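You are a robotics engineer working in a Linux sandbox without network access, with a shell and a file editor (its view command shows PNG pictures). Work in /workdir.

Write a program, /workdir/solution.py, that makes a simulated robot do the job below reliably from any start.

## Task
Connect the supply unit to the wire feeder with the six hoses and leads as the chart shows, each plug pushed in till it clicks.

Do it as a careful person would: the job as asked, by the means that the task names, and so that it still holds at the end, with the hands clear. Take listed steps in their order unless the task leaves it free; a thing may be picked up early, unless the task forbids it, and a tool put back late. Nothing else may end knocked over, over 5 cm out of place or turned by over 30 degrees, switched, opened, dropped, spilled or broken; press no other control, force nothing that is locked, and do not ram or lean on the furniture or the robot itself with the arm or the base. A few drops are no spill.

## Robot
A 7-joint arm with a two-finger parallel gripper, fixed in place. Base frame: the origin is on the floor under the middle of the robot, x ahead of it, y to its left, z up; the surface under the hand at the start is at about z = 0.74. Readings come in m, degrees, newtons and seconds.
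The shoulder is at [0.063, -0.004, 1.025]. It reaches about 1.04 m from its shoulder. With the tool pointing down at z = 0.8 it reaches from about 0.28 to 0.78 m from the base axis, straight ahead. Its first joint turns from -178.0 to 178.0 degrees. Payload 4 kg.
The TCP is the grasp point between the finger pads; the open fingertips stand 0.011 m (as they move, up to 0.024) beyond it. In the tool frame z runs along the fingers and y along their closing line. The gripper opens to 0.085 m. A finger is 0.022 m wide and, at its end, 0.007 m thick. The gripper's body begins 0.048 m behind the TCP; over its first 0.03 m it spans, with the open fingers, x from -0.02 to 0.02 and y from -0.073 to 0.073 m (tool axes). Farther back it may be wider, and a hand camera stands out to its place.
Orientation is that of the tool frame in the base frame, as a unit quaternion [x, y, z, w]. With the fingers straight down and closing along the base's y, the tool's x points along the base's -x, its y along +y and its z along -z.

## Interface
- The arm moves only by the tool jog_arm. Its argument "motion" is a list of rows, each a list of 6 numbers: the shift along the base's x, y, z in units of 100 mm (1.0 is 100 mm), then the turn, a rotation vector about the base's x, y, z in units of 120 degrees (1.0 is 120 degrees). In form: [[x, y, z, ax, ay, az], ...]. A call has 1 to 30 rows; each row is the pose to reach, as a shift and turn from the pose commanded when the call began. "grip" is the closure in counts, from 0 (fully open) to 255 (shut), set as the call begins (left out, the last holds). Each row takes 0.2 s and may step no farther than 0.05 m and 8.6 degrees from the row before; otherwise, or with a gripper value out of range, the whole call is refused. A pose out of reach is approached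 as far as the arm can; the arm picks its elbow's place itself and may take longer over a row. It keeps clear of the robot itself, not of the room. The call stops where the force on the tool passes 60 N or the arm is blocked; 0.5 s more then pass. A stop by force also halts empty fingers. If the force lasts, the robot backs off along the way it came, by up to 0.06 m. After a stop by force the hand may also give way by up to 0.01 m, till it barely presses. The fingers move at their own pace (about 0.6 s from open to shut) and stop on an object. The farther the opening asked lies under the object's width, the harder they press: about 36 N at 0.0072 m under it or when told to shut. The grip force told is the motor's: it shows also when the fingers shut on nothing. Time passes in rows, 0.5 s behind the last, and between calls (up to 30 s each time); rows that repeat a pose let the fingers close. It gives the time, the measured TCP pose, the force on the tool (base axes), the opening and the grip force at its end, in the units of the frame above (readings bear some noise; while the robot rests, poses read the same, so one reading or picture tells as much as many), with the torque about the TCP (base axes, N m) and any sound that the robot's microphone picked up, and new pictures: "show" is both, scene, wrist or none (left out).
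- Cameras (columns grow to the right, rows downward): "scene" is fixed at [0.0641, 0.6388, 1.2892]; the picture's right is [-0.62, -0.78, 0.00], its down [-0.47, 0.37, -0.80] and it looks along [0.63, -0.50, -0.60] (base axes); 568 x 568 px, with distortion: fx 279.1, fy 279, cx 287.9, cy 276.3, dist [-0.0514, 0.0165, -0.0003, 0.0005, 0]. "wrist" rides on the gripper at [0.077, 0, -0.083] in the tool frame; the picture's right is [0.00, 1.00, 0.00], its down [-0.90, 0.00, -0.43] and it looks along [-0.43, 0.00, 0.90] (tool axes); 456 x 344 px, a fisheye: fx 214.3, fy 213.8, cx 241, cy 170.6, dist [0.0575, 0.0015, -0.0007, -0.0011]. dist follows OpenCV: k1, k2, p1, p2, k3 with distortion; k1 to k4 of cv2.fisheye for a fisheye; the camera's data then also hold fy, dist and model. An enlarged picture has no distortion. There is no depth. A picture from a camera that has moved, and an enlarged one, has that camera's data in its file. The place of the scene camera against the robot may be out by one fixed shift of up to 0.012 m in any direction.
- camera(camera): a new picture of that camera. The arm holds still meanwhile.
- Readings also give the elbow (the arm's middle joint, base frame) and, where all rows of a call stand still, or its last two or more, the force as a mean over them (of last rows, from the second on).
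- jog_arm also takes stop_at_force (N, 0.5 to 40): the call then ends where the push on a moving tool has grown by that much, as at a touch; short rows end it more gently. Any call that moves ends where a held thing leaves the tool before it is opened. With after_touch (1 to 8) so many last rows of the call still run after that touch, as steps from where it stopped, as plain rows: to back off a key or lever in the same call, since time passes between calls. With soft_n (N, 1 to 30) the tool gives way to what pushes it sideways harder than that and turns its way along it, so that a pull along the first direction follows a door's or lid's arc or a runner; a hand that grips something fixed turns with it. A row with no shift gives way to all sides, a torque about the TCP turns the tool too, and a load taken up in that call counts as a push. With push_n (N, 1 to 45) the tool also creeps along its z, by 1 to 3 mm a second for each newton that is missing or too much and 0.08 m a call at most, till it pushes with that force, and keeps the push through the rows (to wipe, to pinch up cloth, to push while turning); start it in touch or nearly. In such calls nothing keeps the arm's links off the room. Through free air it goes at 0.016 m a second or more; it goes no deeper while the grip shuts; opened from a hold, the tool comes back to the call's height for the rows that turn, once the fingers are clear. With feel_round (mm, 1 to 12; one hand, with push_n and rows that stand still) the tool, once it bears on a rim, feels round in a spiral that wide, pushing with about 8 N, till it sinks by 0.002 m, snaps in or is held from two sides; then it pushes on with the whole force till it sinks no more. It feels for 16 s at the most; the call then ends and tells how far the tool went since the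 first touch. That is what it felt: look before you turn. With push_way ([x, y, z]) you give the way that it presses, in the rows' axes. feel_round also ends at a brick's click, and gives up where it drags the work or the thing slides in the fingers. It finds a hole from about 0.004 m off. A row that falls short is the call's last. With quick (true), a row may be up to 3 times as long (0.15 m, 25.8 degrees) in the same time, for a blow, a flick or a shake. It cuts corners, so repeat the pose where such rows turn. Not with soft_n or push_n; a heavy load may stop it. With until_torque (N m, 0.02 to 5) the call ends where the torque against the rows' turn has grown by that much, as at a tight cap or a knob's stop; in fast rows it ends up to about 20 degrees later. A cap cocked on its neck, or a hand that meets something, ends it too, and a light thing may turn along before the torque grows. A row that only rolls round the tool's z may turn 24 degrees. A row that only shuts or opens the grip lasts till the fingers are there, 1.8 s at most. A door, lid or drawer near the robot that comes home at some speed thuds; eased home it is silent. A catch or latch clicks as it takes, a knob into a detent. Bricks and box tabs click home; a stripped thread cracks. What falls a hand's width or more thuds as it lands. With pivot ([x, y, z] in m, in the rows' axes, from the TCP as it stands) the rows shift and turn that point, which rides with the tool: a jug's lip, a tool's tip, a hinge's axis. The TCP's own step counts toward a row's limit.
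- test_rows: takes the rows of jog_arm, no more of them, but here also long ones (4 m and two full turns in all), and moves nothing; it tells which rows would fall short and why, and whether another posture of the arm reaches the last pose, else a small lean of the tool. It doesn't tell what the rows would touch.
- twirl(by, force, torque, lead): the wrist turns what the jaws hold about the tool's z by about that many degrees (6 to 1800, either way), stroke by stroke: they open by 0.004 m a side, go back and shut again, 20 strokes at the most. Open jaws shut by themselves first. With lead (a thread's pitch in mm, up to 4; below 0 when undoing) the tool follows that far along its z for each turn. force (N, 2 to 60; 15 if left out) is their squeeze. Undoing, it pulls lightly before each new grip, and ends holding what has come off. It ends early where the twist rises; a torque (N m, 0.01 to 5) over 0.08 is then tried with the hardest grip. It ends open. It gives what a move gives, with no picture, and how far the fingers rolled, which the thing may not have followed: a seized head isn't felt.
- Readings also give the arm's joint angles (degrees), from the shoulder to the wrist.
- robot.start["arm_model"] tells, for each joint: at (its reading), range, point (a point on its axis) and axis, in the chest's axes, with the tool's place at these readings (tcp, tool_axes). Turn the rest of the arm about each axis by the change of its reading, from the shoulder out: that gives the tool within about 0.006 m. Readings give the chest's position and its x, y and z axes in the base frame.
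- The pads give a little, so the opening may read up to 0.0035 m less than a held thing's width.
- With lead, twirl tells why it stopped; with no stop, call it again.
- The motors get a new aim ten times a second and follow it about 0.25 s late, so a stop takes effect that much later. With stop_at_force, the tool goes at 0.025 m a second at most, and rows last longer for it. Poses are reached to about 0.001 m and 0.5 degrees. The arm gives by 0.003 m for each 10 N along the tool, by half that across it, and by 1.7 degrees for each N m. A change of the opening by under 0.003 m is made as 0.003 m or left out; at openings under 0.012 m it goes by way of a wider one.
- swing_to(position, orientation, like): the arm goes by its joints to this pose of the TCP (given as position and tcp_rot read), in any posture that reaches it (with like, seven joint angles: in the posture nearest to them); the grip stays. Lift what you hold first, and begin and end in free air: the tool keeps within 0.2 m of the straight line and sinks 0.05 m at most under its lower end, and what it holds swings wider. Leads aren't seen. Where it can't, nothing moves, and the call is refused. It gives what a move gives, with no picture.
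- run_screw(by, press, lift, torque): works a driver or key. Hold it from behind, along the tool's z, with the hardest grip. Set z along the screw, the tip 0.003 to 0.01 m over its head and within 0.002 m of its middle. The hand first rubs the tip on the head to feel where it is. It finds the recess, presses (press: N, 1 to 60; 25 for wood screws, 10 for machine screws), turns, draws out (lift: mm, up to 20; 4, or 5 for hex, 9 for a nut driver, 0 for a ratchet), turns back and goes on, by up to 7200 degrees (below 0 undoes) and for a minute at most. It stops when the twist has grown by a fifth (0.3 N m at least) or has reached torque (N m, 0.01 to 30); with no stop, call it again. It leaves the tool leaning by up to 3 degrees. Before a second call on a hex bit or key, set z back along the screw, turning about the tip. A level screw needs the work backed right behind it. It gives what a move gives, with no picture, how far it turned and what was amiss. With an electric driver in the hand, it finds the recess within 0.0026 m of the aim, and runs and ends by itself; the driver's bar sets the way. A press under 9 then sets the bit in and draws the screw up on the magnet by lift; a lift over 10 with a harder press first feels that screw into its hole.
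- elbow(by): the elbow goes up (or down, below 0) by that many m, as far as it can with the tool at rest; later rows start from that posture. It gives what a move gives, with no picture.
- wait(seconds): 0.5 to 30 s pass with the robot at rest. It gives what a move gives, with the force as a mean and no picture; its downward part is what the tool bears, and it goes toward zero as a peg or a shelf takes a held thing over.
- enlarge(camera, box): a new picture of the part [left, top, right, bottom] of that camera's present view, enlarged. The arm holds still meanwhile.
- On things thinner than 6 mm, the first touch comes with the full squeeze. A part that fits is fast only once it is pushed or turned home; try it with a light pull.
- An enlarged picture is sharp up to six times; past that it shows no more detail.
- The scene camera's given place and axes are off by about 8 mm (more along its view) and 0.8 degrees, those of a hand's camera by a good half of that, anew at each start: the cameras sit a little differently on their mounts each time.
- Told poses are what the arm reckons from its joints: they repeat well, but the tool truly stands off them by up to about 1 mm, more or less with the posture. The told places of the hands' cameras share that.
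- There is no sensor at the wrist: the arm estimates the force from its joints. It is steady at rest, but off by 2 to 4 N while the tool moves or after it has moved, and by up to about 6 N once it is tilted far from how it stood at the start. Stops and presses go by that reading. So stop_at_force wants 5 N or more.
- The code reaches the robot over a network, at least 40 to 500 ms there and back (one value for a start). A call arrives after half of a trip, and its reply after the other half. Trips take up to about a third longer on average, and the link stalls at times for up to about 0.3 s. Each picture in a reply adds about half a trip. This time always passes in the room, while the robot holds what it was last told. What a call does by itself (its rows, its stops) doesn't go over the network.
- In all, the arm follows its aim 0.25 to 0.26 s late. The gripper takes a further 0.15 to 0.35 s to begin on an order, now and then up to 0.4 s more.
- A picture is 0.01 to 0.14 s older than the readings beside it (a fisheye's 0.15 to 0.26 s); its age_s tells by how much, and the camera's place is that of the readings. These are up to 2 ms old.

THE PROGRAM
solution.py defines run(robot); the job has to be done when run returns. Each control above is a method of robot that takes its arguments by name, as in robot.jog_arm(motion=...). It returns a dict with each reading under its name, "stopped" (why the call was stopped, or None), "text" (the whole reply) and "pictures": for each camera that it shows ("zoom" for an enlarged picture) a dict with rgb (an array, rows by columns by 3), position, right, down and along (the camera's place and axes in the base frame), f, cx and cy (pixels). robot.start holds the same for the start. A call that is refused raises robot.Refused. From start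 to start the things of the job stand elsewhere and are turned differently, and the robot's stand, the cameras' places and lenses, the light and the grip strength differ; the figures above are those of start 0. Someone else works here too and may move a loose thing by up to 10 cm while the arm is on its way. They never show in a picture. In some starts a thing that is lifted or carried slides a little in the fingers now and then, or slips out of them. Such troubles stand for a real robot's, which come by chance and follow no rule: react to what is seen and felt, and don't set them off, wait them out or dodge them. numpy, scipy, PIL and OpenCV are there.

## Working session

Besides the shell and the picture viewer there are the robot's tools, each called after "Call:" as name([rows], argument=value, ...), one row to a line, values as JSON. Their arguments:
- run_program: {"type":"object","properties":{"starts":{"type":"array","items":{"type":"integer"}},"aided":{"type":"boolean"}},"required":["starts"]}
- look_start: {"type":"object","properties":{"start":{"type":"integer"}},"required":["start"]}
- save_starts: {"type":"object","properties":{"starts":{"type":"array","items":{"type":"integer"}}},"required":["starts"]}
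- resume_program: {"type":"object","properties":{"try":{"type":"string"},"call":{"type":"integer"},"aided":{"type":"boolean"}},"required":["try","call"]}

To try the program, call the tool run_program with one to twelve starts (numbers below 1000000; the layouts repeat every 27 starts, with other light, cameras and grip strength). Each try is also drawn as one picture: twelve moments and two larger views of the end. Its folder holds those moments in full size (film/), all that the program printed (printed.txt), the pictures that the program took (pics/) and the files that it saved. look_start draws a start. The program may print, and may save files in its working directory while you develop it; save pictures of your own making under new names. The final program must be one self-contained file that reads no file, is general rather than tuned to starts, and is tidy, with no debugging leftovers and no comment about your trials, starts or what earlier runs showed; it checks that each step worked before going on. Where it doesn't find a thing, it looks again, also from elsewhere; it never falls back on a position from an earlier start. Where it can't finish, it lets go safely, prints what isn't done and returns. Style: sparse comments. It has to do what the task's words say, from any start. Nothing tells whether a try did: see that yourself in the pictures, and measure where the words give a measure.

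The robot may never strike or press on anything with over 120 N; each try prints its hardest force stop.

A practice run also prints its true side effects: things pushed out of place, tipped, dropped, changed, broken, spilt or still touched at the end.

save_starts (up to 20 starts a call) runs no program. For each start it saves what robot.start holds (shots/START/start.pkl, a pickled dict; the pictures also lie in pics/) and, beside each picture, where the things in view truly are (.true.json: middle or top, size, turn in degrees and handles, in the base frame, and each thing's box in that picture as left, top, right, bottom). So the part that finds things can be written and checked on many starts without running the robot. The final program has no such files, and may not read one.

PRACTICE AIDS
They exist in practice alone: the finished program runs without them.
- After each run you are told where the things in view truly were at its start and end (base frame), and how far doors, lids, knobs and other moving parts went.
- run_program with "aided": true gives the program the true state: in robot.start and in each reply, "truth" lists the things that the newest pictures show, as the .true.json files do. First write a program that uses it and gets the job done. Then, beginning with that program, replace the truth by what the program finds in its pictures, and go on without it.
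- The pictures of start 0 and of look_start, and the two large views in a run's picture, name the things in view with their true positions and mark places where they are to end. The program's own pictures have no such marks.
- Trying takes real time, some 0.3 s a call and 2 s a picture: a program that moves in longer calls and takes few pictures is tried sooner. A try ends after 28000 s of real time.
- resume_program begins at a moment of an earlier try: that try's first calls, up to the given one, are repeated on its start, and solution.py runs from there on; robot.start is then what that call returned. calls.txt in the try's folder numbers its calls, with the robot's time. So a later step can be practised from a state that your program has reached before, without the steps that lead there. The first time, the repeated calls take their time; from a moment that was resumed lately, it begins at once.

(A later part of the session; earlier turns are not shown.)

```bash
cd /workdir && cat src/g_job.py
```

```text
# ---------------------------------------------------------------- the job

SIDES = ("supply unit", "wire feeder")
LONGEST_SPAN = 0.47  # from the bend in front of a seated plug to the lead's other plug
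SURE_SCORE = 0.45
MOST_TRIES = 12


@dataclass(eq=False)
class Socket:
    side: int
    index: int
    colour: str
    panel: Unit
    filled: bool = False
    tries: int = 0
    misses: int = 0
    moves: int = 0

    point = property(lambda self: self.panel.socket(self.index))
    outward = property(lambda self: 1 - 2 * self.side)
    home = property(lambda self: Plug(self.colour, self.point - BODY_LENGTH / 2 * self.panel.ahead, self.panel.ahead))

    def __str__(self):
        return f"the {self.colour} plug in socket {self.index + 1} of the {SIDES[self.side]}"


class Job:
    """Sockets are filled from the middle outward, so that no lead has to be wound round another."""

    def __init__(self, arm, bench, wiring):
        self.arm, self.bench = arm, bench
        self.sockets = [Socket(side, indices[side], colour, bench.units[side])
                        for colour, indices in wiring.items() for side in (0, 1)]
        self.sockets.sort(key=self.offset)
        self.plan = self.edge = self.taken = None
        self.plugs, self.tried, self.mirages = {}, [], []

    scene = property(lambda self: Scene(self.bench, [s.point for s in self.sockets if s.filled], self.tried))

    def offset(self, socket):
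        return abs(self.bench.place(socket.point)[0])

    def partner(self, socket):
        return next(s for s in self.sockets if s.colour == socket.colour and s is not socket)

    def plugs_but(self, socket):
        return [plug for other, plug in self.plugs.items() if other is not socket]

    def on_bench(self, socket):
        return socket in self.plugs and self.bench.place(self.plugs[socket].middle)[1] < self.edge - 0.012

    # looking

    def go(self, position, rot):
        """Takes the empty hand to a pose by way of free air."""
        arm, safe = self.arm, self.bench.table + 0.18
        stops = [(np.r_[arm.aim[:2], safe], arm.aim_rot)] if arm.aim[2] < safe - 0.02 else []
        if position[2] < safe - 0.02:
            stops.append((np.r_[position[:2], safe], rot))
        arm.travel(stops + [(position, rot)])

    def look_over(self, left, out, distance):
        arm, bench = self.arm, self.bench
        self.go(*viewpoint(bench.point(left, out), distance, bench.heading, -6, 6))
        if arm.opening < 0.08:
            arm.grip(FULL_OPENING)
        return arm.close_up([bench.point(left + a * distance, out + b * distance)
                             for a in (-0.59, 0.59) for b in (-0.5, 0.5)])

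    def overview(self):
        """Finds the loose plugs, and looks closer on a side where one is missing or unclear."""
        here = self.bench.place(self.arm.position)[0]
        pictures = [self.look_over(left, 0.23, 0.46) for left in sorted((0.26, -0.26), key=lambda u: abs(u - here))]
        spare = self.sort_out(pictures)
        unclear = {s.outward for s in self.sockets
                   if not s.filled and (s not in self.plugs or self.plugs[s].score < SURE_SCORE)}
        if unclear:
            pictures += [self.look_over(way * left, out, 0.31)
                         for way in unclear for left, out in ((0.13, 0.13), (0.37, 0.13), (0.24, 0.33))]
            spare = self.sort_out(pictures)
        suspects = [s for s in self.sockets if s.filled and s.colour in spare]
        if suspects:
            self.inspect(suspects)
            self.sort_out(pictures)
        DEV.plan(self)  #dev

    def sort_out(self, pictures):
        """Gives each empty socket its plug; returns the colours of which more plugs lie loose than should."""
        bench = self.bench
        self.plan = Plan(bench, pictures, (-0.6, 0.6), (-0.06, 0.48))
        self.edge = self.edge or self.plan.front_edge(bench)
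        self.plugs, spare = {}, []
        for colour in COLOURS:
            sockets = sorted((s for s in self.sockets if s.colour == colour), key=lambda s: s.side)
            empty = [s for s in sockets if not s.filled]
            seated = [p.position + (s.home.middle - p.position) * (p.position[2] - bench.table - 0.009)
                      / (p.position[2] - s.point[2]) for s in sockets if s.filled for p in pictures]
            plugs = [plug for plug in self.plan.plugs(colour, 0.3)
                     if all(np.linalg.norm(plug.middle - point) > 0.025
                            for point in seated + (self.mirages if plug.score < SURE_SCORE else []))
                     and (plug.score > SURE_SCORE or bench.place(plug.middle)[1] < self.edge)]
            if any(plug.score > SURE_SCORE + 0.1 for plug in plugs[len(empty):]):
                spare.append(colour)
            plugs = sorted(plugs[:len(empty)], key=lambda plug: -bench.place(plug.middle)[0])
            if len(plugs) < len(empty) and plugs and bench.place(plugs[0].middle)[0] < 0:
                empty.reverse()
            self.plugs.update(zip(empty, map(self.resting, plugs)))
        return spare

    def resting(self, plug):
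        plug.middle[2] = max(plug.middle[2], self.bench.table + plug.radius - 0.0003)
        return plug

    def look_down(self, point, heading):
        bench = self.bench
        heading = bench.heading + np.clip(wrap(heading - bench.heading), -120, 120)
        distance = 0.21 if bench.place(point)[1] > 0.13 else 0.25
        self.go(*viewpoint(point, distance, heading, 0, 6))
        picture = self.arm.close_up([point + 0.06 * level(a) for a in range(0, 360, 45)])
        u, v, _ = bench.place(point)
        return picture, Plan(bench, [picture], (u - 0.07, u + 0.07), (v - 0.07, v + 0.07), 0.001)

    def look_in_hand(self, held, doubt, also=()):
        arm = self.arm
        plug = held.in_room(arm.position, arm.rot)
        picture = arm.close_up([plug.along(-0.045), plug.along(0.045), *also])
        side = arm.rot.apply([0, 1, 0])
        frame = np.array([plug.axis, side, np.cross(plug.axis, side)])
        found = measure(plug, [picture], doubt, frame)
        if found.score < 0.75:
            wider = measure(plug, [picture], [0.01, 0.0007, 0.005, 0.02, 0.25], frame)
            found = wider if wider.score > found.score + 0.03 else found
        DEV.fit("hand", found, picture, self)  #dev
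        found = found.in_tool(arm.position, arm.rot)
        DEV.say("  in hand", found.middle, found.axis, "tip moved", (found.tip - held.tip) * 1000)  #dev
        return found, picture

    # taking hold and letting go

    def hover(self, grasp):
        self.arm.travel([(grasp.position - back * grasp.down, grasp.rot) for back in (0.1, 0.038)],
                        grip=grip_counts(grasp.opening), settle=2)
        DEV.say("hover", (self.arm.position - self.arm.aim) * 1000)  #dev
        self.arm.resync()

    def close_on(self, grasp, widest, what):
        """Lowers and shuts the fingers, higher up where they catch another cable too; returns the grasp as made."""
        arm = self.arm
        DEV.say("grasp", angles_of(grasp.rot), grasp.cost, grasp.firm, grasp.depth, self.bench.place(grasp.position))  #dev
        arm.move(grasp.position - 0.03 * grasp.down, grasp.rot, settle=0)
        if not arm.move(grasp.position, step=0.004, stop_at_force=10):
            grasp = grasp.raised((grasp.position - arm.position) @ grasp.down + 0.0005)
            if grasp.depth < -0.002:
                raise Trouble(f"the fingers met something beside the {what}")
            arm.move(grasp.position)
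        DEV.say("down", arm.rot.inv().apply(arm.position - grasp.position), arm.force)  #dev
        arm.grip(0)
        DEV.say("shut", arm.opening, arm.force)  #dev
        while arm.opening > widest and grasp.depth > 0.0005:
            grasp = grasp.raised(min(0.0018, grasp.depth))
            arm.grip(grasp.opening)
            arm.move(grasp.position)
            arm.grip(0)
            DEV.say("shut again", arm.opening, grasp.depth)  #dev
        if arm.opening > widest:
            raise Trouble(f"the fingers caught more than the {what}")
        self.taken = grasp
        return grasp

    def take_plug(self, socket, to_seat):
        """Grasps the plug for a socket; returns it in the tool frame, and the grasp."""
        arm, plug, others = self.arm, self.plugs[socket], self.plugs_but(socket)
        gone = Trouble(f"the {plug.colour} plug is not where it was seen")
        self.mirages.append(plug.middle)
        top, plan = self.look_down(plug.middle, plug.heading)
        near = [p for p in plan.plugs(plug.colour, 0.2) if np.linalg.norm(p.middle - plug.middle) < 0.025]
        if not near:
            raise gone
        plug = self.resting(measure(self.resting(near[0]), [top], [0.003, 0.002, 0.005, 0.08, 0.1]))
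        DEV.fit("top", plug, top, self)  #dev
        grasp = self.scene.plug_grasp(plug, plan, others, socket if to_seat else None)
        if grasp is None:
            raise Trouble(f"there is no room for the fingers beside the {plug.colour} plug")
        self.hover(grasp)
        close = arm.close_up([plug.middle + 0.035 * level(a) for a in range(0, 360, 45)])
        plug = measure(plug, [top, close], [0.0015, 0.0015, 0.004, 0.04, 0.1])
        DEV.fit("near", plug, close, self)  #dev
        if measure(plug, [close], [0.0005, 0.0005, 0.0005, 0.01, 0.01]).score < 0.35:
            raise gone
        self.mirages.pop()
        grasp = self.scene.plug_grasp(self.resting(plug), plan, others, socket if to_seat else None, grasp) or grasp
        self.tried.append(grasp)
        grasp = self.close_on(grasp, 2 * plug.radius + 0.00055, f"{plug.colour} plug")
        if not self.holds(plug):
            raise Trouble(f"the {plug.colour} plug was missed")
        held = plug.in_tool(arm.position, arm.rot)
        held.middle[1], held.axis = 0.0, unit(held.axis * [1, 0, 1])
        return held, grasp

    def take_cable(self, colour, planned, end):
        plugs = list(self.plugs.values())
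        _, plan = self.look_down(planned.point, angles_of(planned.rot)[0])
        stretches = [s for s in plan.stretches(colour, plugs) if np.linalg.norm(s[0] - planned.point) < 0.04]
        grasp = self.scene.cable_grasp(stretches, end, plan, plugs, colour)
        DEV.cable(plan, stretches, grasp)  #dev
        self.tried.append(grasp or planned)
        if grasp is None:
            raise Trouble(f"there is no room for the fingers beside the {colour} lead")
        self.hover(grasp)
        grasp = self.close_on(grasp, 0.012, f"{colour} lead")
        if self.arm.opening < 0.002:
            raise Trouble(f"the {colour} lead was missed")
        return grasp

    def holds(self, plug):
        return abs(self.arm.opening - 2 * plug.radius) < 0.003

    def carry(self, stops, colour):
        arrived = self.arm.travel(stops, step=0.02, stop_at_force=15)
        if self.arm.opening < 0.0015:
            raise Trouble(f"the {colour} lead slipped out of the fingers")
        if not arrived and self.arm.reply["stopped"]:
            raise Trouble(f"the {colour} lead is caught")

    def let_go(self):
        arm = self.arm
        if np.linalg.norm(arm.position - arm.aim) > 0.0015:
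            arm.move(arm.position, settle=0)
        if arm.reply["grip_force"] > 5:
            arm.grip(arm.opening + 0.009)
        self.taken = None
        arm.shift(-0.06 * arm.rot.apply(UP), step=0.02, settle=0)

    def put_back(self):
        """Lays what the fingers still hold where it was taken from, and lets go."""
        arm, grasp = self.arm, self.taken
        if grasp and arm.opening > 0.0015:
            above = np.r_[grasp.position[:2] - 0.02 * grasp.down[:2], max(arm.aim[2], grasp.position[2] + 0.02)]
            arm.move(above, grasp.rot, step=0.02, stop_at_force=15)
            arm.move(grasp.position - 0.002 * grasp.down, step=0.004, stop_at_force=8)
        self.let_go()

    # moving a plug to a free place

    def free_place(self, socket, grasp, plug, least_out):
        """A pose of the hand that leaves the plug easy to take. The stiff lead is swung, not pushed."""
        bench, plan, partner = self.bench, self.plan, self.partner(socket)
        anchor = partner.point - 0.1 * partner.panel.ahead
        if not partner.filled:
            anchor = self.plugs[partner].middle if partner in self.plugs else bench.point(-0.2 * socket.outward, 0.3)
        spots = grid(bench.point(0, 0), bench.left, -bench.ahead,
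                     np.arange(-0.5, 0.5, 0.012), np.arange(0.06, self.edge - 0.04, 0.012)).reshape(-1, 3)
        extra = np.repeat([0, -25, 25], len(spots))
        spots = np.tile(spots, (3, 1)) * [1, 1, 0] + plug.middle * UP
        swing = wrap(heading_of((spots - anchor).T) - heading_of(plug.middle - anchor))
        spins = Rotation.from_rotvec(np.outer(np.clip(1.5 * swing, -50, 50) + extra, UP), degrees=True)
        axes, points = spins.apply(unit(plug.axis * [1, 1, 0])), spots + spins.apply(grasp.point - plug.middle)

        clutter = cv2.GaussianBlur(plan.clutter(socket.colour), (0, 0), 0.008 / plan.cell)
        cost = 12 * plan.at(clutter, spots[:, None] + np.c_[[-0.02, 0, 0.015]] * axes[:, None]).max(1)
        cost += 4 * plan.at(clutter, points[:, None])[:, 0] + 0.015 * abs(extra)
        for other in self.plugs_but(socket):
            cost += 3 * ramp(other.distance(spots), 0.055, 0.025)
            cost += 1.5 * ramp(other.distance(spots - np.c_[[0.05, 0.08, 0.11]][:, None] * axes).min(0), 0.03, 0.015)
        u, v, _ = bench.place(spots).T
        cost += 80 * np.maximum(least_out - v, 0) + 80 * np.maximum(v - self.edge + 0.07, 0)
        inside = self.offset(socket) - socket.outward * u
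        cost += 3 * ramp(inside, -0.025, 0.025) * ramp(v, 0.24, 0.19) + 2 * np.maximum(inside, 0)
        way = np.linalg.norm(spots - plug.middle, axis=1)
        cost += 5 * way + 4 * ramp(way, 0.04, 0.015) + 60 * np.maximum(0.03 - reach_margin(spots, DOWN), 0)
        span, before = (np.linalg.norm((x - anchor)[..., :2], axis=-1) for x in (spots, plug.middle))
        cost += 25 * np.maximum(before - 0.02 - span, 0)
        cost += 200 * np.maximum(span - max(before, LONGEST_SPAN), 0) if partner.filled else 6 * abs(span - before)

        scene = self.scene
        for k in np.argsort(cost)[:1500]:
            position, rot = points[k] + spins[k].apply(grasp.position - grasp.point), spins[k] * grasp.rot
            if (reach_margin(position, rot) > 0.01 and abs(wrap(angles_of(rot)[0] - bench.heading)) < 150
                    and scene.room(position, rot, grasp.opening) > 0.008):
                DEV.say("free place", bench.place(spots[k]), np.degrees(spins[k].as_rotvec()[2]), cost[k], "tail", np.linalg.norm(grasp.point - plug.middle))  #dev
                return position, rot
        raise Trouble(f"there is no free place for the {socket.colour} plug")

    def lay_down(self, socket, grasp, plug, least_out=0.1):
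        arm = self.arm
        position, rot = self.free_place(socket, grasp, plug, least_out)
        position[2] -= max(grasp.point[2] - self.bench.table - 0.011, 0)
        clear = arm.aim - 0.015 * grasp.down
        height = grasp.position[2] + 0.035
        self.carry([(clear, arm.aim_rot), (np.r_[clear[:2], height], arm.aim_rot), (np.r_[position[:2], height], rot)],
                   socket.colour)
        arm.move(position + 0.002 * UP, step=0.004, stop_at_force=8)
        self.let_go()

    def hidden_end(self, socket, stretches):
        """A guess at a plug that is out of sight, from where its cable is last seen."""
        partner = self.partner(socket)
        start = self.plugs[partner].middle if partner in self.plugs else partner.point
        point, axis = max(stretches, key=lambda s: np.linalg.norm(s[0] - start)
                          + (self.bench.place(s[0])[1] > self.edge - 0.025))
        axis = axis if axis @ (point - start) > 0 else -axis
        return Plug(socket.colour, point + 0.08 * axis, axis)

    def holds_for(self, socket):
        """The grasps by which a socket's plug could be moved, each as (cost, socket, plug, cable grasp or None)."""
        bench, scene, partner = self.bench, self.scene, self.partner(socket)
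        plugs, ways = list(self.plugs.values()), []
        stretches = [s for s in self.plan.stretches(socket.colour, plugs) if bench.place(s[0])[1] < self.edge - 0.005
                     and not (partner.filled and np.linalg.norm(s[0] - partner.point) < 0.17)]
        plug = self.plugs.get(socket) or (stretches and self.hidden_end(socket, stretches))
        if not plug:
            return []
        by_body = self.on_bench(socket) and scene.plug_grasp(plug, self.plan, self.plugs_but(socket))
        if by_body:
            ways.append((by_body.cost, socket, plug, None))
        stretches = [s for s in stretches
                     if bench.place(s[0])[1] < self.edge - 0.02 and np.linalg.norm(s[0] - plug.middle) < 0.3]
        by_cable = scene.cable_grasp(stretches, plug.middle, self.plan, plugs, socket.colour)
        if by_cable:
            ways.append((by_cable.cost + 2.5, socket, plug, by_cable))
        return ways

    def free(self, socket):
        """Moves a socket's plug to a free place, or else the plug next to it, or the other end of its lead."""
        DEV.say("--- free", socket, socket in self.plugs and self.bench.place(self.plugs[socket].middle))  #dev
        socket.moves += 1
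        ways = [(way[0] + socket.misses, *way[1:], 0.1) for way in self.holds_for(socket)]
        if socket in self.plugs:
            plug, partner = self.plugs[socket], self.partner(socket)
            for other, beside in self.plugs.items():
                if other is not socket and min(plug.distance(beside.along(s)) for s in (-0.07, -0.035, 0.01)) < 0.035:
                    ways += [(way[0] + 4 + other.moves, *way[1:], 0.1) for way in self.holds_for(other)]
            if partner in self.plugs and self.bench.place(plug.middle)[1] < 0.05:
                out = min(self.bench.place(self.plugs[partner].middle)[1] + 0.17, 0.3)
                ways += [(way[0] + 6 + partner.moves, *way[1:], out) for way in self.holds_for(partner)]
        DEV.say("ways", [(round(float(w[0]), 1), w[1].colour, w[1].side, "cable" if w[3] else "body") for w in ways])  #dev
        if not ways:
            raise Trouble(f"the {socket.colour} lead can't be reached")
        _, chosen, plug, by_cable, least_out = min(ways, key=lambda way: way[0])
        chosen.moves += chosen is not socket
        if by_cable:
            grasp = self.take_cable(chosen.colour, by_cable, plug.middle)
        else:
            held, grasp = self.take_plug(chosen, to_seat=False)
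            plug = held.in_room(self.arm.position, self.arm.rot)
        self.lay_down(chosen, grasp, plug, least_out)

    # seating a plug

    def before(self, held, socket, hole, gap):
        """The pose that has the pin this far in front of the hole."""
        rot = self.scene.seating(held, socket, room=-0.001)
        if rot is None:
            raise Trouble(f"the {held.colour} plug sits badly in the fingers")
        return hole - gap * socket.panel.ahead - rot.apply(held.tip), rot

    def push(self, held, socket, hole):
        """Pushes in small steps; tells whether the plug clicked."""
        arm, ahead = self.arm, socket.panel.ahead
        clicks, rest = arm.clicks, arm.force
        for step in [0.004, 0.004] + [0.0025] * 13:
            arm.shift(step * ahead, step=0.0015, settle=0)
            depth = (held.in_room(arm.position, arm.rot).tip - hole) @ ahead
            force = (rest - arm.force) @ ahead
            DEV.say("  push", force, (self.bench.place(held.in_room(arm.position, arm.rot).tip) - self.bench.place(hole)) * 1000)  #dev
            if arm.clicks > clicks:
                return True
            if force > 32 or (force > 11 and depth < 0.003) or not self.holds(held):
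                break
        return False

    def connect(self, socket):
        arm, ahead = self.arm, socket.panel.ahead
        DEV.say("=== connect", socket)  #dev
        held, grasp = self.take_plug(socket, to_seat=True)
        if not grasp.firm:
            return self.lay_down(socket, grasp, held.in_room(arm.position, arm.rot))
        lifted = arm.aim - 0.02 * grasp.down
        high = self.before(held, socket, socket.point + 0.03 * UP, 0.08)
        self.carry([(lifted, arm.aim_rot), (np.r_[lifted[:2], high[0][2]], arm.aim_rot), high,
                    self.before(held, socket, socket.point + 0.005 * UP, 0.065)], socket.colour)
        try:
            held, _ = self.look_in_hand(held, [0.004, 0.0007, 0.003, 0.02, 0.1])
            for aside, up in ((0, -0.6), (0, -0.6), (0, -2), (0, 0.8), (1.4, -0.6), (-1.4, -0.6)):
                arm.move(*self.before(held, socket, socket.point, 0.02), step=0.02, settle=2)
                if not self.holds(held):
                    raise Trouble(f"the {socket.colour} plug slipped out of the fingers")
                arm.resync()
                held, picture = self.look_in_hand(held, [0.0015, 0.0005, 0.001, 0.01, 0.04], [socket.point + 0.02 * UP])
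                hole = find_hole(picture, socket.point, socket.panel, held.size[1] + 0.0006)
                DEV.say("hole", None if hole is None else (self.bench.place(hole) - self.bench.place(socket.point)) * 1000)  #dev
                hole = (socket.point if hole is None else hole) + (aside * socket.panel.left + up * UP) / 1000
                arm.move(*self.before(held, socket, hole, 0.004), step=0.005, settle=2)
                if self.push(held, socket, hole):
                    socket.filled, self.tried, self.mirages = True, [], []
                    return self.let_go()
                arm.move(*self.before(held, socket, hole, 0.012), step=0.005)
            raise Trouble(f"{socket} did not click")
        except Trouble:
            arm.shift(-0.05 * ahead + 0.025 * UP, step=0.02, stop_at_force=15)
            raise

    def press_home(self, socket, plug):
        """Takes a plug that sits loose in its socket and pushes it in again."""
        DEV.say("=== press home", socket)  #dev
        arm, axis = self.arm, -level(0) * np.cos(0.1) + UP * np.sin(0.1)
        rot = self.scene.seating(Plug(plug.colour, 0.018 * UP + 0.004 * axis, axis), socket)
        if rot is None:
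            raise Trouble(f"{socket} can't be reached")
        grasp = Grasp(plug.along(-0.004), rot, 2 * plug.radius + 0.007, FULL_DEPTH, True, 0.0)
        self.hover(grasp)
        self.close_on(grasp, 2 * plug.radius + 0.002, f"{plug.colour} plug")
        self.taken = None
        self.push(plug.in_tool(arm.position, arm.rot), socket, socket.point)
        self.let_go()

    def inspect(self, sockets):
        """Looks whether these plugs are still home. A loose one is pushed in, a missing one is to be done again."""
        waiting = sorted(sockets, key=lambda s: self.bench.place(s.point)[0])
        presses = dict.fromkeys(waiting, 0)
        while waiting:
            group = [s for s in waiting if np.linalg.norm(s.point - waiting[0].point) < 0.1]
            homes = [s.home for s in group]
            self.go(*viewpoint(np.mean([home.middle for home in homes], 0), 0.24, self.bench.heading, 8, 6))
            if self.arm.opening < 0.08:
                self.arm.grip(FULL_OPENING)
            picture = self.arm.close_up([home.along(-0.01) + 0.04 * level(a) for home in homes for a in range(0, 360, 45)])
            for socket, home in zip(group, homes):
                plug = measure(home, [picture], [0.004, 0.001, 0.001, 0.03, 0.05], seated=True)
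                out = (home.middle - plug.middle) @ home.axis
                DEV.fit("seat", plug, picture, self, True)  #dev
                DEV.say("inspect", socket, "score", plug.score, "out", out * 1000)  #dev
                socket.filled = plug.score > 0.4 and out < 0.002
                if socket.filled or plug.score <= 0.4 or presses[socket] == 2:
                    waiting.remove(socket)
                else:
                    presses[socket] += 1
                    self.attempt(self.press_home, socket, plug)

    # deciding what comes next

    def in_the_way(self, socket):
        """A socket whose loose plug would be hard to get once this socket is filled, or None."""
        partner = self.partner(socket)
        if not partner.filled and not self.on_bench(partner) and partner.moves < 4:
            return partner
        for other, plug in self.plugs.items():
            u, v, _ = self.bench.place(plug.middle)
            beyond = socket.outward * u - self.offset(socket)
            if other is not socket and other.moves < 4 and socket.outward * u > -0.03 and (
                    (v < 0.16 and beyond < 0.045) or (v < 0.06 and beyond < 0.15 and not self.firm_grasp(other))):
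                return other
        return None

    def firm_grasp(self, socket):
        grasp = self.on_bench(socket) and self.scene.plug_grasp(
            self.plugs[socket], self.plan, self.plugs_but(socket), socket)
        return grasp if grasp and grasp.firm else None

    def next_step(self):
        """The innermost empty socket of either unit, with what to do for it and to which socket's plug."""
        choices = []
        for side in (0, 1):
            for socket in [s for s in self.sockets if s.side == side and not s.filled and s.tries < MOST_TRIES][:1]:
                other, grasp = self.in_the_way(socket), self.firm_grasp(socket)
                cost = 25 * self.offset(socket) + 1.5 * socket.misses
                if other:
                    choices.append((cost + 2 + other.misses, socket, self.free, other))
                elif grasp and socket.misses % 3 < 2:
                    choices.append((cost + grasp.cost, socket, self.connect, socket))
                else:
                    choices.append((cost + 3, socket, self.free, socket))
        return min(choices, key=lambda choice: choice[0])[1:] if choices else None

    def attempt(self, action, *arguments):
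        try:
            action(*arguments)
            return True
        except (Trouble, self.arm.robot.Refused) as trouble:
            print(f"Trying again: {trouble}.")
            DEV.say("TROUBLE", trouble)  #dev
            self.put_back()
            return False

    def work(self):
        for _ in range(3):
            while any(not s.filled and s.tries < MOST_TRIES for s in self.sockets):
                self.overview()
                socket, action, target = self.next_step()
                socket.tries += 1
                target.misses = 0 if self.attempt(action, target) else target.misses + 1
            self.inspect([s for s in self.sockets if s.filled])
            if all(s.filled for s in self.sockets):
                break
            for socket in self.sockets:
                socket.tries, socket.moves = MOST_TRIES // 2, 0
        self.go(*viewpoint(self.bench.point(0, 0.2), 0.4, self.bench.heading))


def run(robot):
    arm = Arm(robot)
    try:
        job = Job(arm, *survey(arm))
    except (Trouble, robot.Refused) as trouble:
        print(f"Not done: no lead is connected, because {trouble}.")
        return
    try:
        job.work()
    except robot.Refused as refusal:
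        print(f"Stopped: {refusal}.")
        job.put_back()
    for socket in job.sockets:
        if not socket.filled:
            print(f"Not done: {socket}.")
    if all(socket.filled for socket in job.sockets):
        print("All twelve plugs are home.")
```

```bash
cd /workdir && cat src/a_base.py src/b_units.py
```

```text
"""Connects the supply unit to the wire feeder with the six leads, as the chart behind them shows.

The wrist camera is calibrated on the sockets and reads the chart. Each plug is then found, taken by
its body, measured in the fingers, lined up with its socket and pushed until it is heard to click.
"""
from dataclasses import dataclass, replace
from functools import cache
from itertools import product

import cv2
import numpy as np
from scipy import ndimage
from scipy.optimize import least_squares, linear_sum_assignment
from scipy.spatial.transform import Rotation

UP = np.array([0.0, 0.0, 1.0])
DOWN = Rotation.from_quat([0, 1, 0, 0])
TABLE_ABOUT = 0.74
SHOULDER = np.array([0.063, -0.004, 1.025])
WRIST_BEHIND = 0.3095
CAMERA_ON_TOOL = np.array([0.077, 0.0, -0.083])
FULL_OPENING = 0.0852

PITCH = 0.046
RING_RADIUS = 0.014
SOCKET_HEIGHT = 0.044
UNIT_LENGTH, UNIT_DEPTH, UNIT_HEIGHT = 0.31, 0.12, 0.12


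class Trouble(Exception):
    """A step did not work."""


def unit(v):
    return v / np.linalg.norm(v, axis=-1, keepdims=True)


def level(heading):
    return np.array([np.cos(np.radians(heading)), np.sin(np.radians(heading)), 0.0])


def heading_of(v):
    return np.degrees(np.arctan2(v[1], v[0]))


def wrap(angle):
    return (angle + 180.0) % 360.0 - 180.0


def ramp(x, low, high):
    return np.clip((x - low) / (high - low), 0, 1)


def attitude(heading, tilt=0.0, roll=0.0):
    """Fingers down, pointing by tilt toward the heading and by roll to its left; the camera is behind."""
    return Rotation.from_euler("ZXY", [heading, roll, -tilt], degrees=True) * DOWN


def angles_of(rot):
    return (rot * DOWN.inv()).as_euler("ZXY", degrees=True)[[0, 2, 1]] * [1, -1, 1]


def reach_margin(position, rot):
    span = np.linalg.norm(position - rot.apply([0, 0, WRIST_BEHIND]) - SHOULDER, axis=-1)
    return np.minimum(span - 0.25, 0.728 - span)


class Picture:
    def __init__(self, data, mount=np.zeros(6), hand=None):
        self.data = data
        self.hand = hand
        self.rgb = np.asarray(data["rgb"], np.float32)
        self.tones = balanced(self.rgb)
        self.focal = np.array([data["f"], data.get("fy") or data["f"]])
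        self.centre = np.array([data["cx"], data["cy"]])
        self.model = data.get("model")
        u, _, v = np.linalg.svd(np.array([data["right"], data["down"], data["along"]], float))
        self.told_axes = u @ v
        self.remount(mount)

    def remount(self, mount):
        self.position = np.asarray(self.data["position"]) + mount[:3] @ self.told_axes
        self.axes = Rotation.from_rotvec(mount[3:]).as_matrix().T @ self.told_axes

    def fisheye_gain(self, angle):
        return np.polyval(np.r_[np.asarray(self.data["dist"])[::-1], 1.0], angle ** 2)

    def project(self, points):
        c = (np.asarray(points) - self.position) @ self.axes.T
        xy, depth = c[..., :2], c[..., 2:]
        off = np.linalg.norm(xy, axis=-1, keepdims=True) + 1e-12
        angle = np.arctan2(off, depth)
        if self.model == "fisheye":
            xy = xy / off * angle * self.fisheye_gain(angle)
        else:
            xy = xy / np.maximum(depth, 1e-6)
            if self.model:
                square = (xy ** 2).sum(-1, keepdims=True)
                xy = xy * (1 + self.data["dist"][0] * square + self.data["dist"][1] * square ** 2)
        return np.where(angle < 1.02, xy * self.focal + self.centre, -100.0)

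    def rays(self, pixels):
        xy = (np.asarray(pixels, float) - self.centre) / self.focal
        off = np.linalg.norm(xy, axis=-1, keepdims=True) + 1e-12
        angle = np.arctan(off)
        if self.model == "fisheye":
            for _ in range(8):
                angle = off / self.fisheye_gain(angle)
        return np.concatenate([xy / off * np.sin(angle), np.cos(angle)], -1) @ self.axes

    def on_plane(self, pixels, point, normal=UP):
        rays = self.rays(pixels)
        return self.position + rays * ((point - self.position) @ normal / (rays @ normal))[..., None]

    def sees(self, points, margin=0.004):
        pixels = self.project(points)
        inside = ((pixels >= 0) & (pixels <= np.array(self.rgb.shape[1::-1]) - 1)).all(-1)
        return inside if self.hand is None else inside & ~self.behind_hand(points, margin)

    def behind_hand(self, points, margin):
        position, rot, opening = self.hand
        camera = (self.position - position) @ rot.as_matrix()
        rays = (points - self.position) @ rot.as_matrix()
        hidden = np.zeros(rays.shape[:-1], bool)
        for x in (0.011, 0.0, -0.011):
            share = (x - camera[0]) / np.minimum(rays[..., 0], -1e-6)
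            y, z = abs(camera[1] + share * rays[..., 1]), camera[2] + share * rays[..., 2]
            links = np.interp(z, [-0.04, -0.015], [0.6 * max(opening / 2 - 0.015, 0), 0])
            finger = (y > opening / 2 - margin - links) & (z < finger_reach(opening) + margin)
            hidden |= (share < 1) & (finger | (z < -0.04))
        return hidden

    def sample(self, points, image=None):
        """Colours at a two-dimensional array of points; zero outside the picture."""
        return lookup(self.rgb if image is None else image, self.project(points))


def lookup(image, pixels):
    pixels = pixels.astype(np.float32)
    return cv2.remap(image, pixels[..., 0], pixels[..., 1], cv2.INTER_LINEAR)


def grid(origin, down, right, rows, columns):
    return origin + np.asarray(rows)[:, None, None] * down + np.asarray(columns)[None, :, None] * right


def blobs(mask, least=1):
    """The connected parts of a mask as arrays of (column, row), largest first."""
    labels, _ = ndimage.label(mask, np.ones((3, 3)))
    found = [np.argwhere(labels[box] == k + 1)[:, ::-1] + [box[1].start, box[0].start]
             for k, box in enumerate(ndimage.find_objects(labels))]
    return sorted((b for b in found if len(b) >= least), key=len, reverse=True)


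def balanced(rgb):
    """Divides a picture by the colour of the bright, plain surfaces that fill most of it."""
    pixels = rgb.reshape(-1, 3)[::7]
    light = pixels.sum(1)
    low, high = np.percentile(light, [65, 92])
    return np.float32((rgb + 3) / (np.median(pixels[(light >= low) & (light <= high)], axis=0) + 3))


def finger_reach(opening):
    """How far the fingertips stand beyond the TCP."""
    return np.interp(opening, [0, 0.02, 0.04, 0.06, 0.085], [0.024, 0.0235, 0.022, 0.0185, 0.011])


class Arm:
    def __init__(self, robot):
        self.robot = robot
        self.mount = np.zeros(6)
        self.forward = 0.0
        self.clicks = 0
        self.reply = robot.start
        self.resync()

    position = property(lambda self: np.array(self.reply["position"], float))
    rot = property(lambda self: Rotation.from_quat(self.reply["tcp_rot"]))
    force = property(lambda self: np.array(self.reply["contact_force"], float))
    opening = property(lambda self: self.reply["grip_width"])
    hand = property(lambda self: (self.position, self.rot, self.opening))

    def resync(self):
        """Counts further moves from where the tool is; for a hand that bears no load."""
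        self.aim, self.aim_rot = self.position, self.rot

    def jog(self, poses, **options):
        rows = [np.r_[(p - self.aim) * 10, (r * self.aim_rot.inv()).as_rotvec(degrees=True) / 120].tolist()
                for p, r in poses]
        self.reply = self.robot.jog_arm(motion=rows, **options)
        self.aim, self.aim_rot = poses[-1]
        heard = [line for line in self.reply["text"].splitlines() if line.startswith("heard")]
        self.clicks += any("snap" in line or "click" in line for line in heard)
        if self.reply["stopped"] or "out of reach" in self.reply["text"]:
            self.resync()
            return False
        return True

    def angles(self, rot):
        """Headings are counted so that the hand never turns through the way back to the robot."""
        angles = angles_of(rot)
        angles[0] = self.forward + wrap(angles[0] - self.forward)
        return angles

    def travel(self, stops, step=0.045, settle=1, **options):
        """Goes through a list of (position, rotation); tells whether it got there."""
        poses, here, turned = [], self.aim, self.angles(self.aim_rot)
        for position, rot in stops:
            angles = self.angles(rot)
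            count = int(max(np.linalg.norm(position - here) / step, np.linalg.norm(angles - turned) / 7.0)) + 1
            poses += [(here + (position - here) * t, attitude(*(turned + (angles - turned) * t)))
                      for t in np.arange(1, count + 1) / count]
            here, turned = position, angles
        for first in range(0, len(poses), 22):
            part = poses[first:first + 22]
            if not self.jog(part + part[-1:] * (settle if first + 22 >= len(poses) else 0), **options):
                return False
        return True

    def move(self, position, rot=None, **options):
        return self.travel([(np.asarray(position, float), self.aim_rot if rot is None else rot)], **options)

    def shift(self, by, **options):
        return self.move(self.aim + by, **options)

    def grip(self, opening):
        self.jog([(self.aim, self.aim_rot)], grip=grip_counts(opening))

    def turn_wrist_over(self, position, rot):
        """With the sixth joint bent backward the last joint is in mid range when the camera faces ahead."""
        for bend in (150.0, -150.0):
            like = [heading_of(position - SHOULDER) + bend / 6, 20.0, bend / 5, 85.0, bend, -75.0, 0.0]
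            try:
                self.reply = self.robot.swing_to(position=position.tolist(), orientation=rot.as_quat().tolist(),
                                                 like=[float(a) for a in like])
            except self.robot.Refused:
                continue
            self.resync()
            if self.reply["joint angles"][5] < 0:
                return True
        return False

    def picture(self, camera="wrist"):
        data = self.robot.camera(camera=camera)["pictures"][camera]
        return Picture(data, self.mount, self.hand) if camera == "wrist" else Picture(data)

    def wrist_view(self):
        """Where the wrist camera is now, without taking a picture."""
        start = self.robot.start
        data = dict(start["pictures"]["wrist"])
        turn = self.rot * Rotation.from_quat(start["tcp_rot"]).inv()
        data.update({name: turn.apply(data[name]) for name in ("right", "down", "along")})
        data["position"] = self.position + turn.apply(np.subtract(data["position"], start["position"]))
        return Picture(data, self.mount)

    def close_up(self, points):
        """An enlarged wrist picture round these points."""
        view = self.wrist_view()
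        size = np.array(view.rgb.shape[1::-1])
        pixels = view.project(np.reshape(points, (-1, 3)))
        half = np.clip(np.ptp(pixels, axis=0).max() / 2, 40, size.min() / 2)
        middle = np.clip((pixels.min(0) + pixels.max(0)) / 2, half, size - half)
        box = [int(round(x)) for x in np.r_[middle - half, middle + half]]
        return Picture(self.robot.enlarge(camera="wrist", box=box)["pictures"]["zoom"], self.mount, self.hand)


def grip_counts(opening):
    return int(np.clip(round(255 * (1 - opening / FULL_OPENING)), 0, 255))


def camera_at(place, rot):
    """The tool pose that puts the wrist camera at this place."""
    return place - rot.apply(CAMERA_ON_TOOL), rot


def viewpoint(target, distance, heading, tilt=0.0, ahead=0.0):
    """A pose in reach from which the camera sees the target this many degrees ahead of the fingers' direction."""
    sight = np.array([-np.sin(np.radians(ahead)), 0, np.cos(np.radians(ahead))])
    leans = sorted(((a, b) for a in range(-28, 29, 4) for b in range(-36, 37, 4)), key=lambda lean: np.hypot(*lean))
    rots = [attitude(heading, tilt + more, roll) for more, roll in leans]
    poses = [camera_at(target - distance * rot.apply(sight), rot) for rot in rots]
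    return max(poses, key=lambda pose: min(reach_margin(*pose), 0.02))

# ---------------------------------------------------------------- the two units and their sockets

@dataclass
class Unit:
    middle: np.ndarray  # of the row of sockets
    heading: float  # into the panel

    ahead = property(lambda self: level(self.heading))
    left = property(lambda self: level(self.heading + 90))

    def socket(self, index):
        return self.middle + (2.5 - index) * PITCH * self.left


def painted_boxes(picture):
    """Rough middles of the red and the teal box, or None."""
    steps = np.arange(-115, 116) * 0.01
    points = grid(UP * (TABLE_ABOUT + 0.09), level(0), level(90), steps, steps)
    colours = picture.sample(points, balanced(cv2.GaussianBlur(picture.rgb, (0, 0), 1.5)))
    r, g, b = np.log(colours + 1e-3).transpose(2, 0, 1)
    masks = (r - g > 0.25) & (b - g > -0.05) & (r - b > 0.15), (g - r > 0.15) & (abs(g - b) < 0.5 * (g - r))
    reds, teals = ([(points[p[:, 1], p[:, 0]].mean(0), len(p))
                    for p in blobs(ndimage.binary_opening(mask, np.ones((5, 5))), 150)] for mask in masks)
    pairs = [(min(n, m), red, teal) for red, n in reds for teal, m in teals
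             if 0.28 < np.linalg.norm(red - teal) < 0.5]
    return max(pairs, key=lambda pair: pair[0])[1:] if pairs else None


def find_socket_row(picture, guess):
    """The row of six light rings nearest to a guessed unit, or None."""
    grey = picture.tones.mean(2)
    spots = []
    for threshold in (0.36, 0.44, 0.52):
        for pixels in blobs(grey > threshold, 30):
            if len(pixels) > 1500:
                continue
            hull = cv2.convexHull(pixels.astype(np.int32))[:, 0]
            spot = picture.on_plane(cv2.minAreaRect(hull)[0], guess.middle)
            outline = picture.on_plane(hull, spot, guess.ahead) - spot
            radius = np.linalg.norm(outline, axis=1)
            if (abs(radius.mean() / RING_RADIUS - 0.97) < 0.25 and radius.std() < 0.13 * radius.mean()
                    and np.linalg.norm(spot - guess.middle) < 0.3
                    and all(np.linalg.norm(spot - other) > 0.012 for other in spots)):
                spots.append(spot)
    spots, rows = np.array(spots), []
    for first in spots:
        for last in spots:
            if abs((first - last) @ guess.left / (5 * PITCH) - 1) < 0.15:
                expected = np.linspace(first, last, 6)
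                miss = np.linalg.norm(expected[:, None] - spots, axis=2).min(1)
                if np.sort(miss)[4] < 0.005:
                    rows.append(Unit((first + last) / 2, heading_of(first - last) - 90))
    rows = [row for row in rows if np.linalg.norm(row.middle - guess.middle) < 0.14
            and sum(find_ring(picture, row.socket(k), row, 0.006) is not None for k in range(6)) >= 3]
    return min(rows, key=lambda row: np.linalg.norm(row.middle - guess.middle), default=None)


def find_circle(picture, point, panel, radius, band, light_inside):
    """The middle of a circular edge on a panel, or None; part of it may be hidden."""
    grey = picture.rgb.mean(2)
    turn = np.arange(48) * np.pi / 24
    spokes = np.outer(np.cos(turn), panel.left) + np.outer(np.sin(turn), UP)
    radii = np.linspace(radius - band, radius + band, 37)
    for _ in range(3):
        clear = picture.sees(point + spokes * (radius + band / 2), margin=0.0005)
        if clear.sum() < 30:
            return None
        profile = picture.sample(point + spokes[clear, None] * radii[:, None], grey)
        terms = np.c_[np.cos(turn), np.sin(turn), np.ones(48)][clear]
        inside, outside = np.median(profile[:, :4]), np.median(profile[:, -4:])
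        if (inside < 1.3 * outside) if light_inside else (outside < 1.2 * inside):
            return None
        edge = radii[0] + (ramp(profile, outside, inside).sum(1) - 0.5) * (radii[1] - radii[0])
        weight = np.ones(len(edge))
        for _ in range(5):
            fit = np.linalg.lstsq(terms * weight[:, None], edge * weight, rcond=None)[0]
            miss = edge - terms @ fit
            weight = 1 / np.hypot(1, miss / 0.0002)
        point = point + fit[0] * panel.left + fit[1] * UP
    return point if np.percentile(abs(miss), 80) < 0.0005 and abs(fit[2] - radius) < 0.0014 else None


def match_on_panel(picture, point, panel, inner, outer, extent, search):
    """Where a light band between two radii fits best near a point on a panel, and how well."""
    cell = 0.0005
    half, extra = int(extent / cell), int(search / cell)
    steps = np.arange(-half - extra, half + extra + 1) * cell
    points = grid(point, UP, panel.left, steps, steps)
    radius = np.hypot(*np.mgrid[-half:half + 1, -half:half + 1]) * cell
    pattern = np.float32((radius > inner) & (radius < outer))
    _, score, _, (column, row) = cv2.minMaxLoc(
        cv2.matchTemplate(picture.sample(points, picture.rgb.mean(2)), pattern, cv2.TM_CCOEFF_NORMED))
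    return points[row + half, column + half], score


def find_ring(picture, point, panel, search=0.015):
    point, score = match_on_panel(picture, point, panel, 0.004, RING_RADIUS, 0.018, search)
    return find_circle(picture, point, panel, RING_RADIUS, 0.0036, True) if score > 0.6 else None


def find_hole(picture, point, panel, radius):
    point, score = match_on_panel(picture, point, panel, radius, 1, radius + 0.002, 0.004)
    return find_circle(picture, point, panel, radius, 0.0018, False) if score > 0.5 else None


def calibrate(pictures, units, mount):
    """Fits the camera's mount and both units to the rings in all pictures."""
    seen = []
    for picture in pictures:
        picture.remount(mount)
        for which, panel in enumerate(units):
            for index in range(6):
                point = panel.socket(index)
                if unit(point - picture.position) @ panel.ahead > 0.35:
                    ring = find_ring(picture, point, panel)
                    if ring is not None:
                        seen.append((picture, which, index, picture.project(ring)))

    def unpack(x):
        return [Unit(np.r_[x[k:k + 2], x[12]], np.degrees(x[k + 2])) for k in (6, 9)]

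    def misses(x):
        panels = unpack(x)
        for picture in pictures:
            picture.remount(x[:6])
        pixels = [picture.project(panels[which].socket(index)) - pixel for picture, which, index, pixel in seen]
        return np.concatenate(pixels + [0.2 * x[:6] / ([0.007] * 3 + [0.008] * 3),
                                        [0.2 * (x[12] - TABLE_ABOUT - SOCKET_HEIGHT) / 0.002],
                                        (x[6:12] - start[6:12]) * 0.1])

    start = np.concatenate([mount] + [np.r_[u.middle[:2], np.radians(u.heading)] for u in units]
                           + [units[0].middle[2:]])
    fit = least_squares(misses, start, x_scale=0.001, loss="soft_l1", f_scale=0.5)
    error = np.sqrt(np.mean(misses(fit.x) ** 2))
    counts = [sum(which == k for _, which, _, _ in seen) for k in (0, 1)]
    return unpack(fit.x), fit.x[:6], error, min(counts)



class Bench:
    """The two units as they stand, with places given to the left of their middle and out from their panels."""

    def __init__(self, units):
        self.units = units
        self.heading = heading_of(units[0].middle - units[1].middle) - 90
        self.ahead, self.left = level(self.heading), level(self.heading + 90)
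        self.origin = (units[0].middle + units[1].middle) / 2 - SOCKET_HEIGHT * UP
        self.table = self.origin[2]

    def point(self, left, out, height=0.0):
        return self.origin + left * self.left - out * self.ahead + height * UP

    def place(self, point):
        return (point - self.origin) @ np.array([self.left, -self.ahead, UP]).T

    def view(self, left, out, height, turn=0.0, tilt=0.0):
        return camera_at(self.point(left, out, height), attitude(self.heading + turn, tilt))

    def hides(self, points, eye):
        """Whether a unit is in the way between the eye and each point."""
        points, eye = self.place(points), self.place(eye)
        rays = eye - points + 1e-9
        hidden = np.zeros(points.shape[:-1], bool)
        for panel in self.units:
            left = self.place(panel.middle)[0]
            corners = np.array([[left - UNIT_LENGTH / 2, -UNIT_DEPTH, -1], [left + UNIT_LENGTH / 2, 0.0, UNIT_HEIGHT]])
            shares = np.sort([(corner - points) / rays for corner in corners], axis=0)
            hidden |= np.maximum(shares[0].max(-1), 0) < np.minimum(shares[1].min(-1), 1)
        return hidden
```

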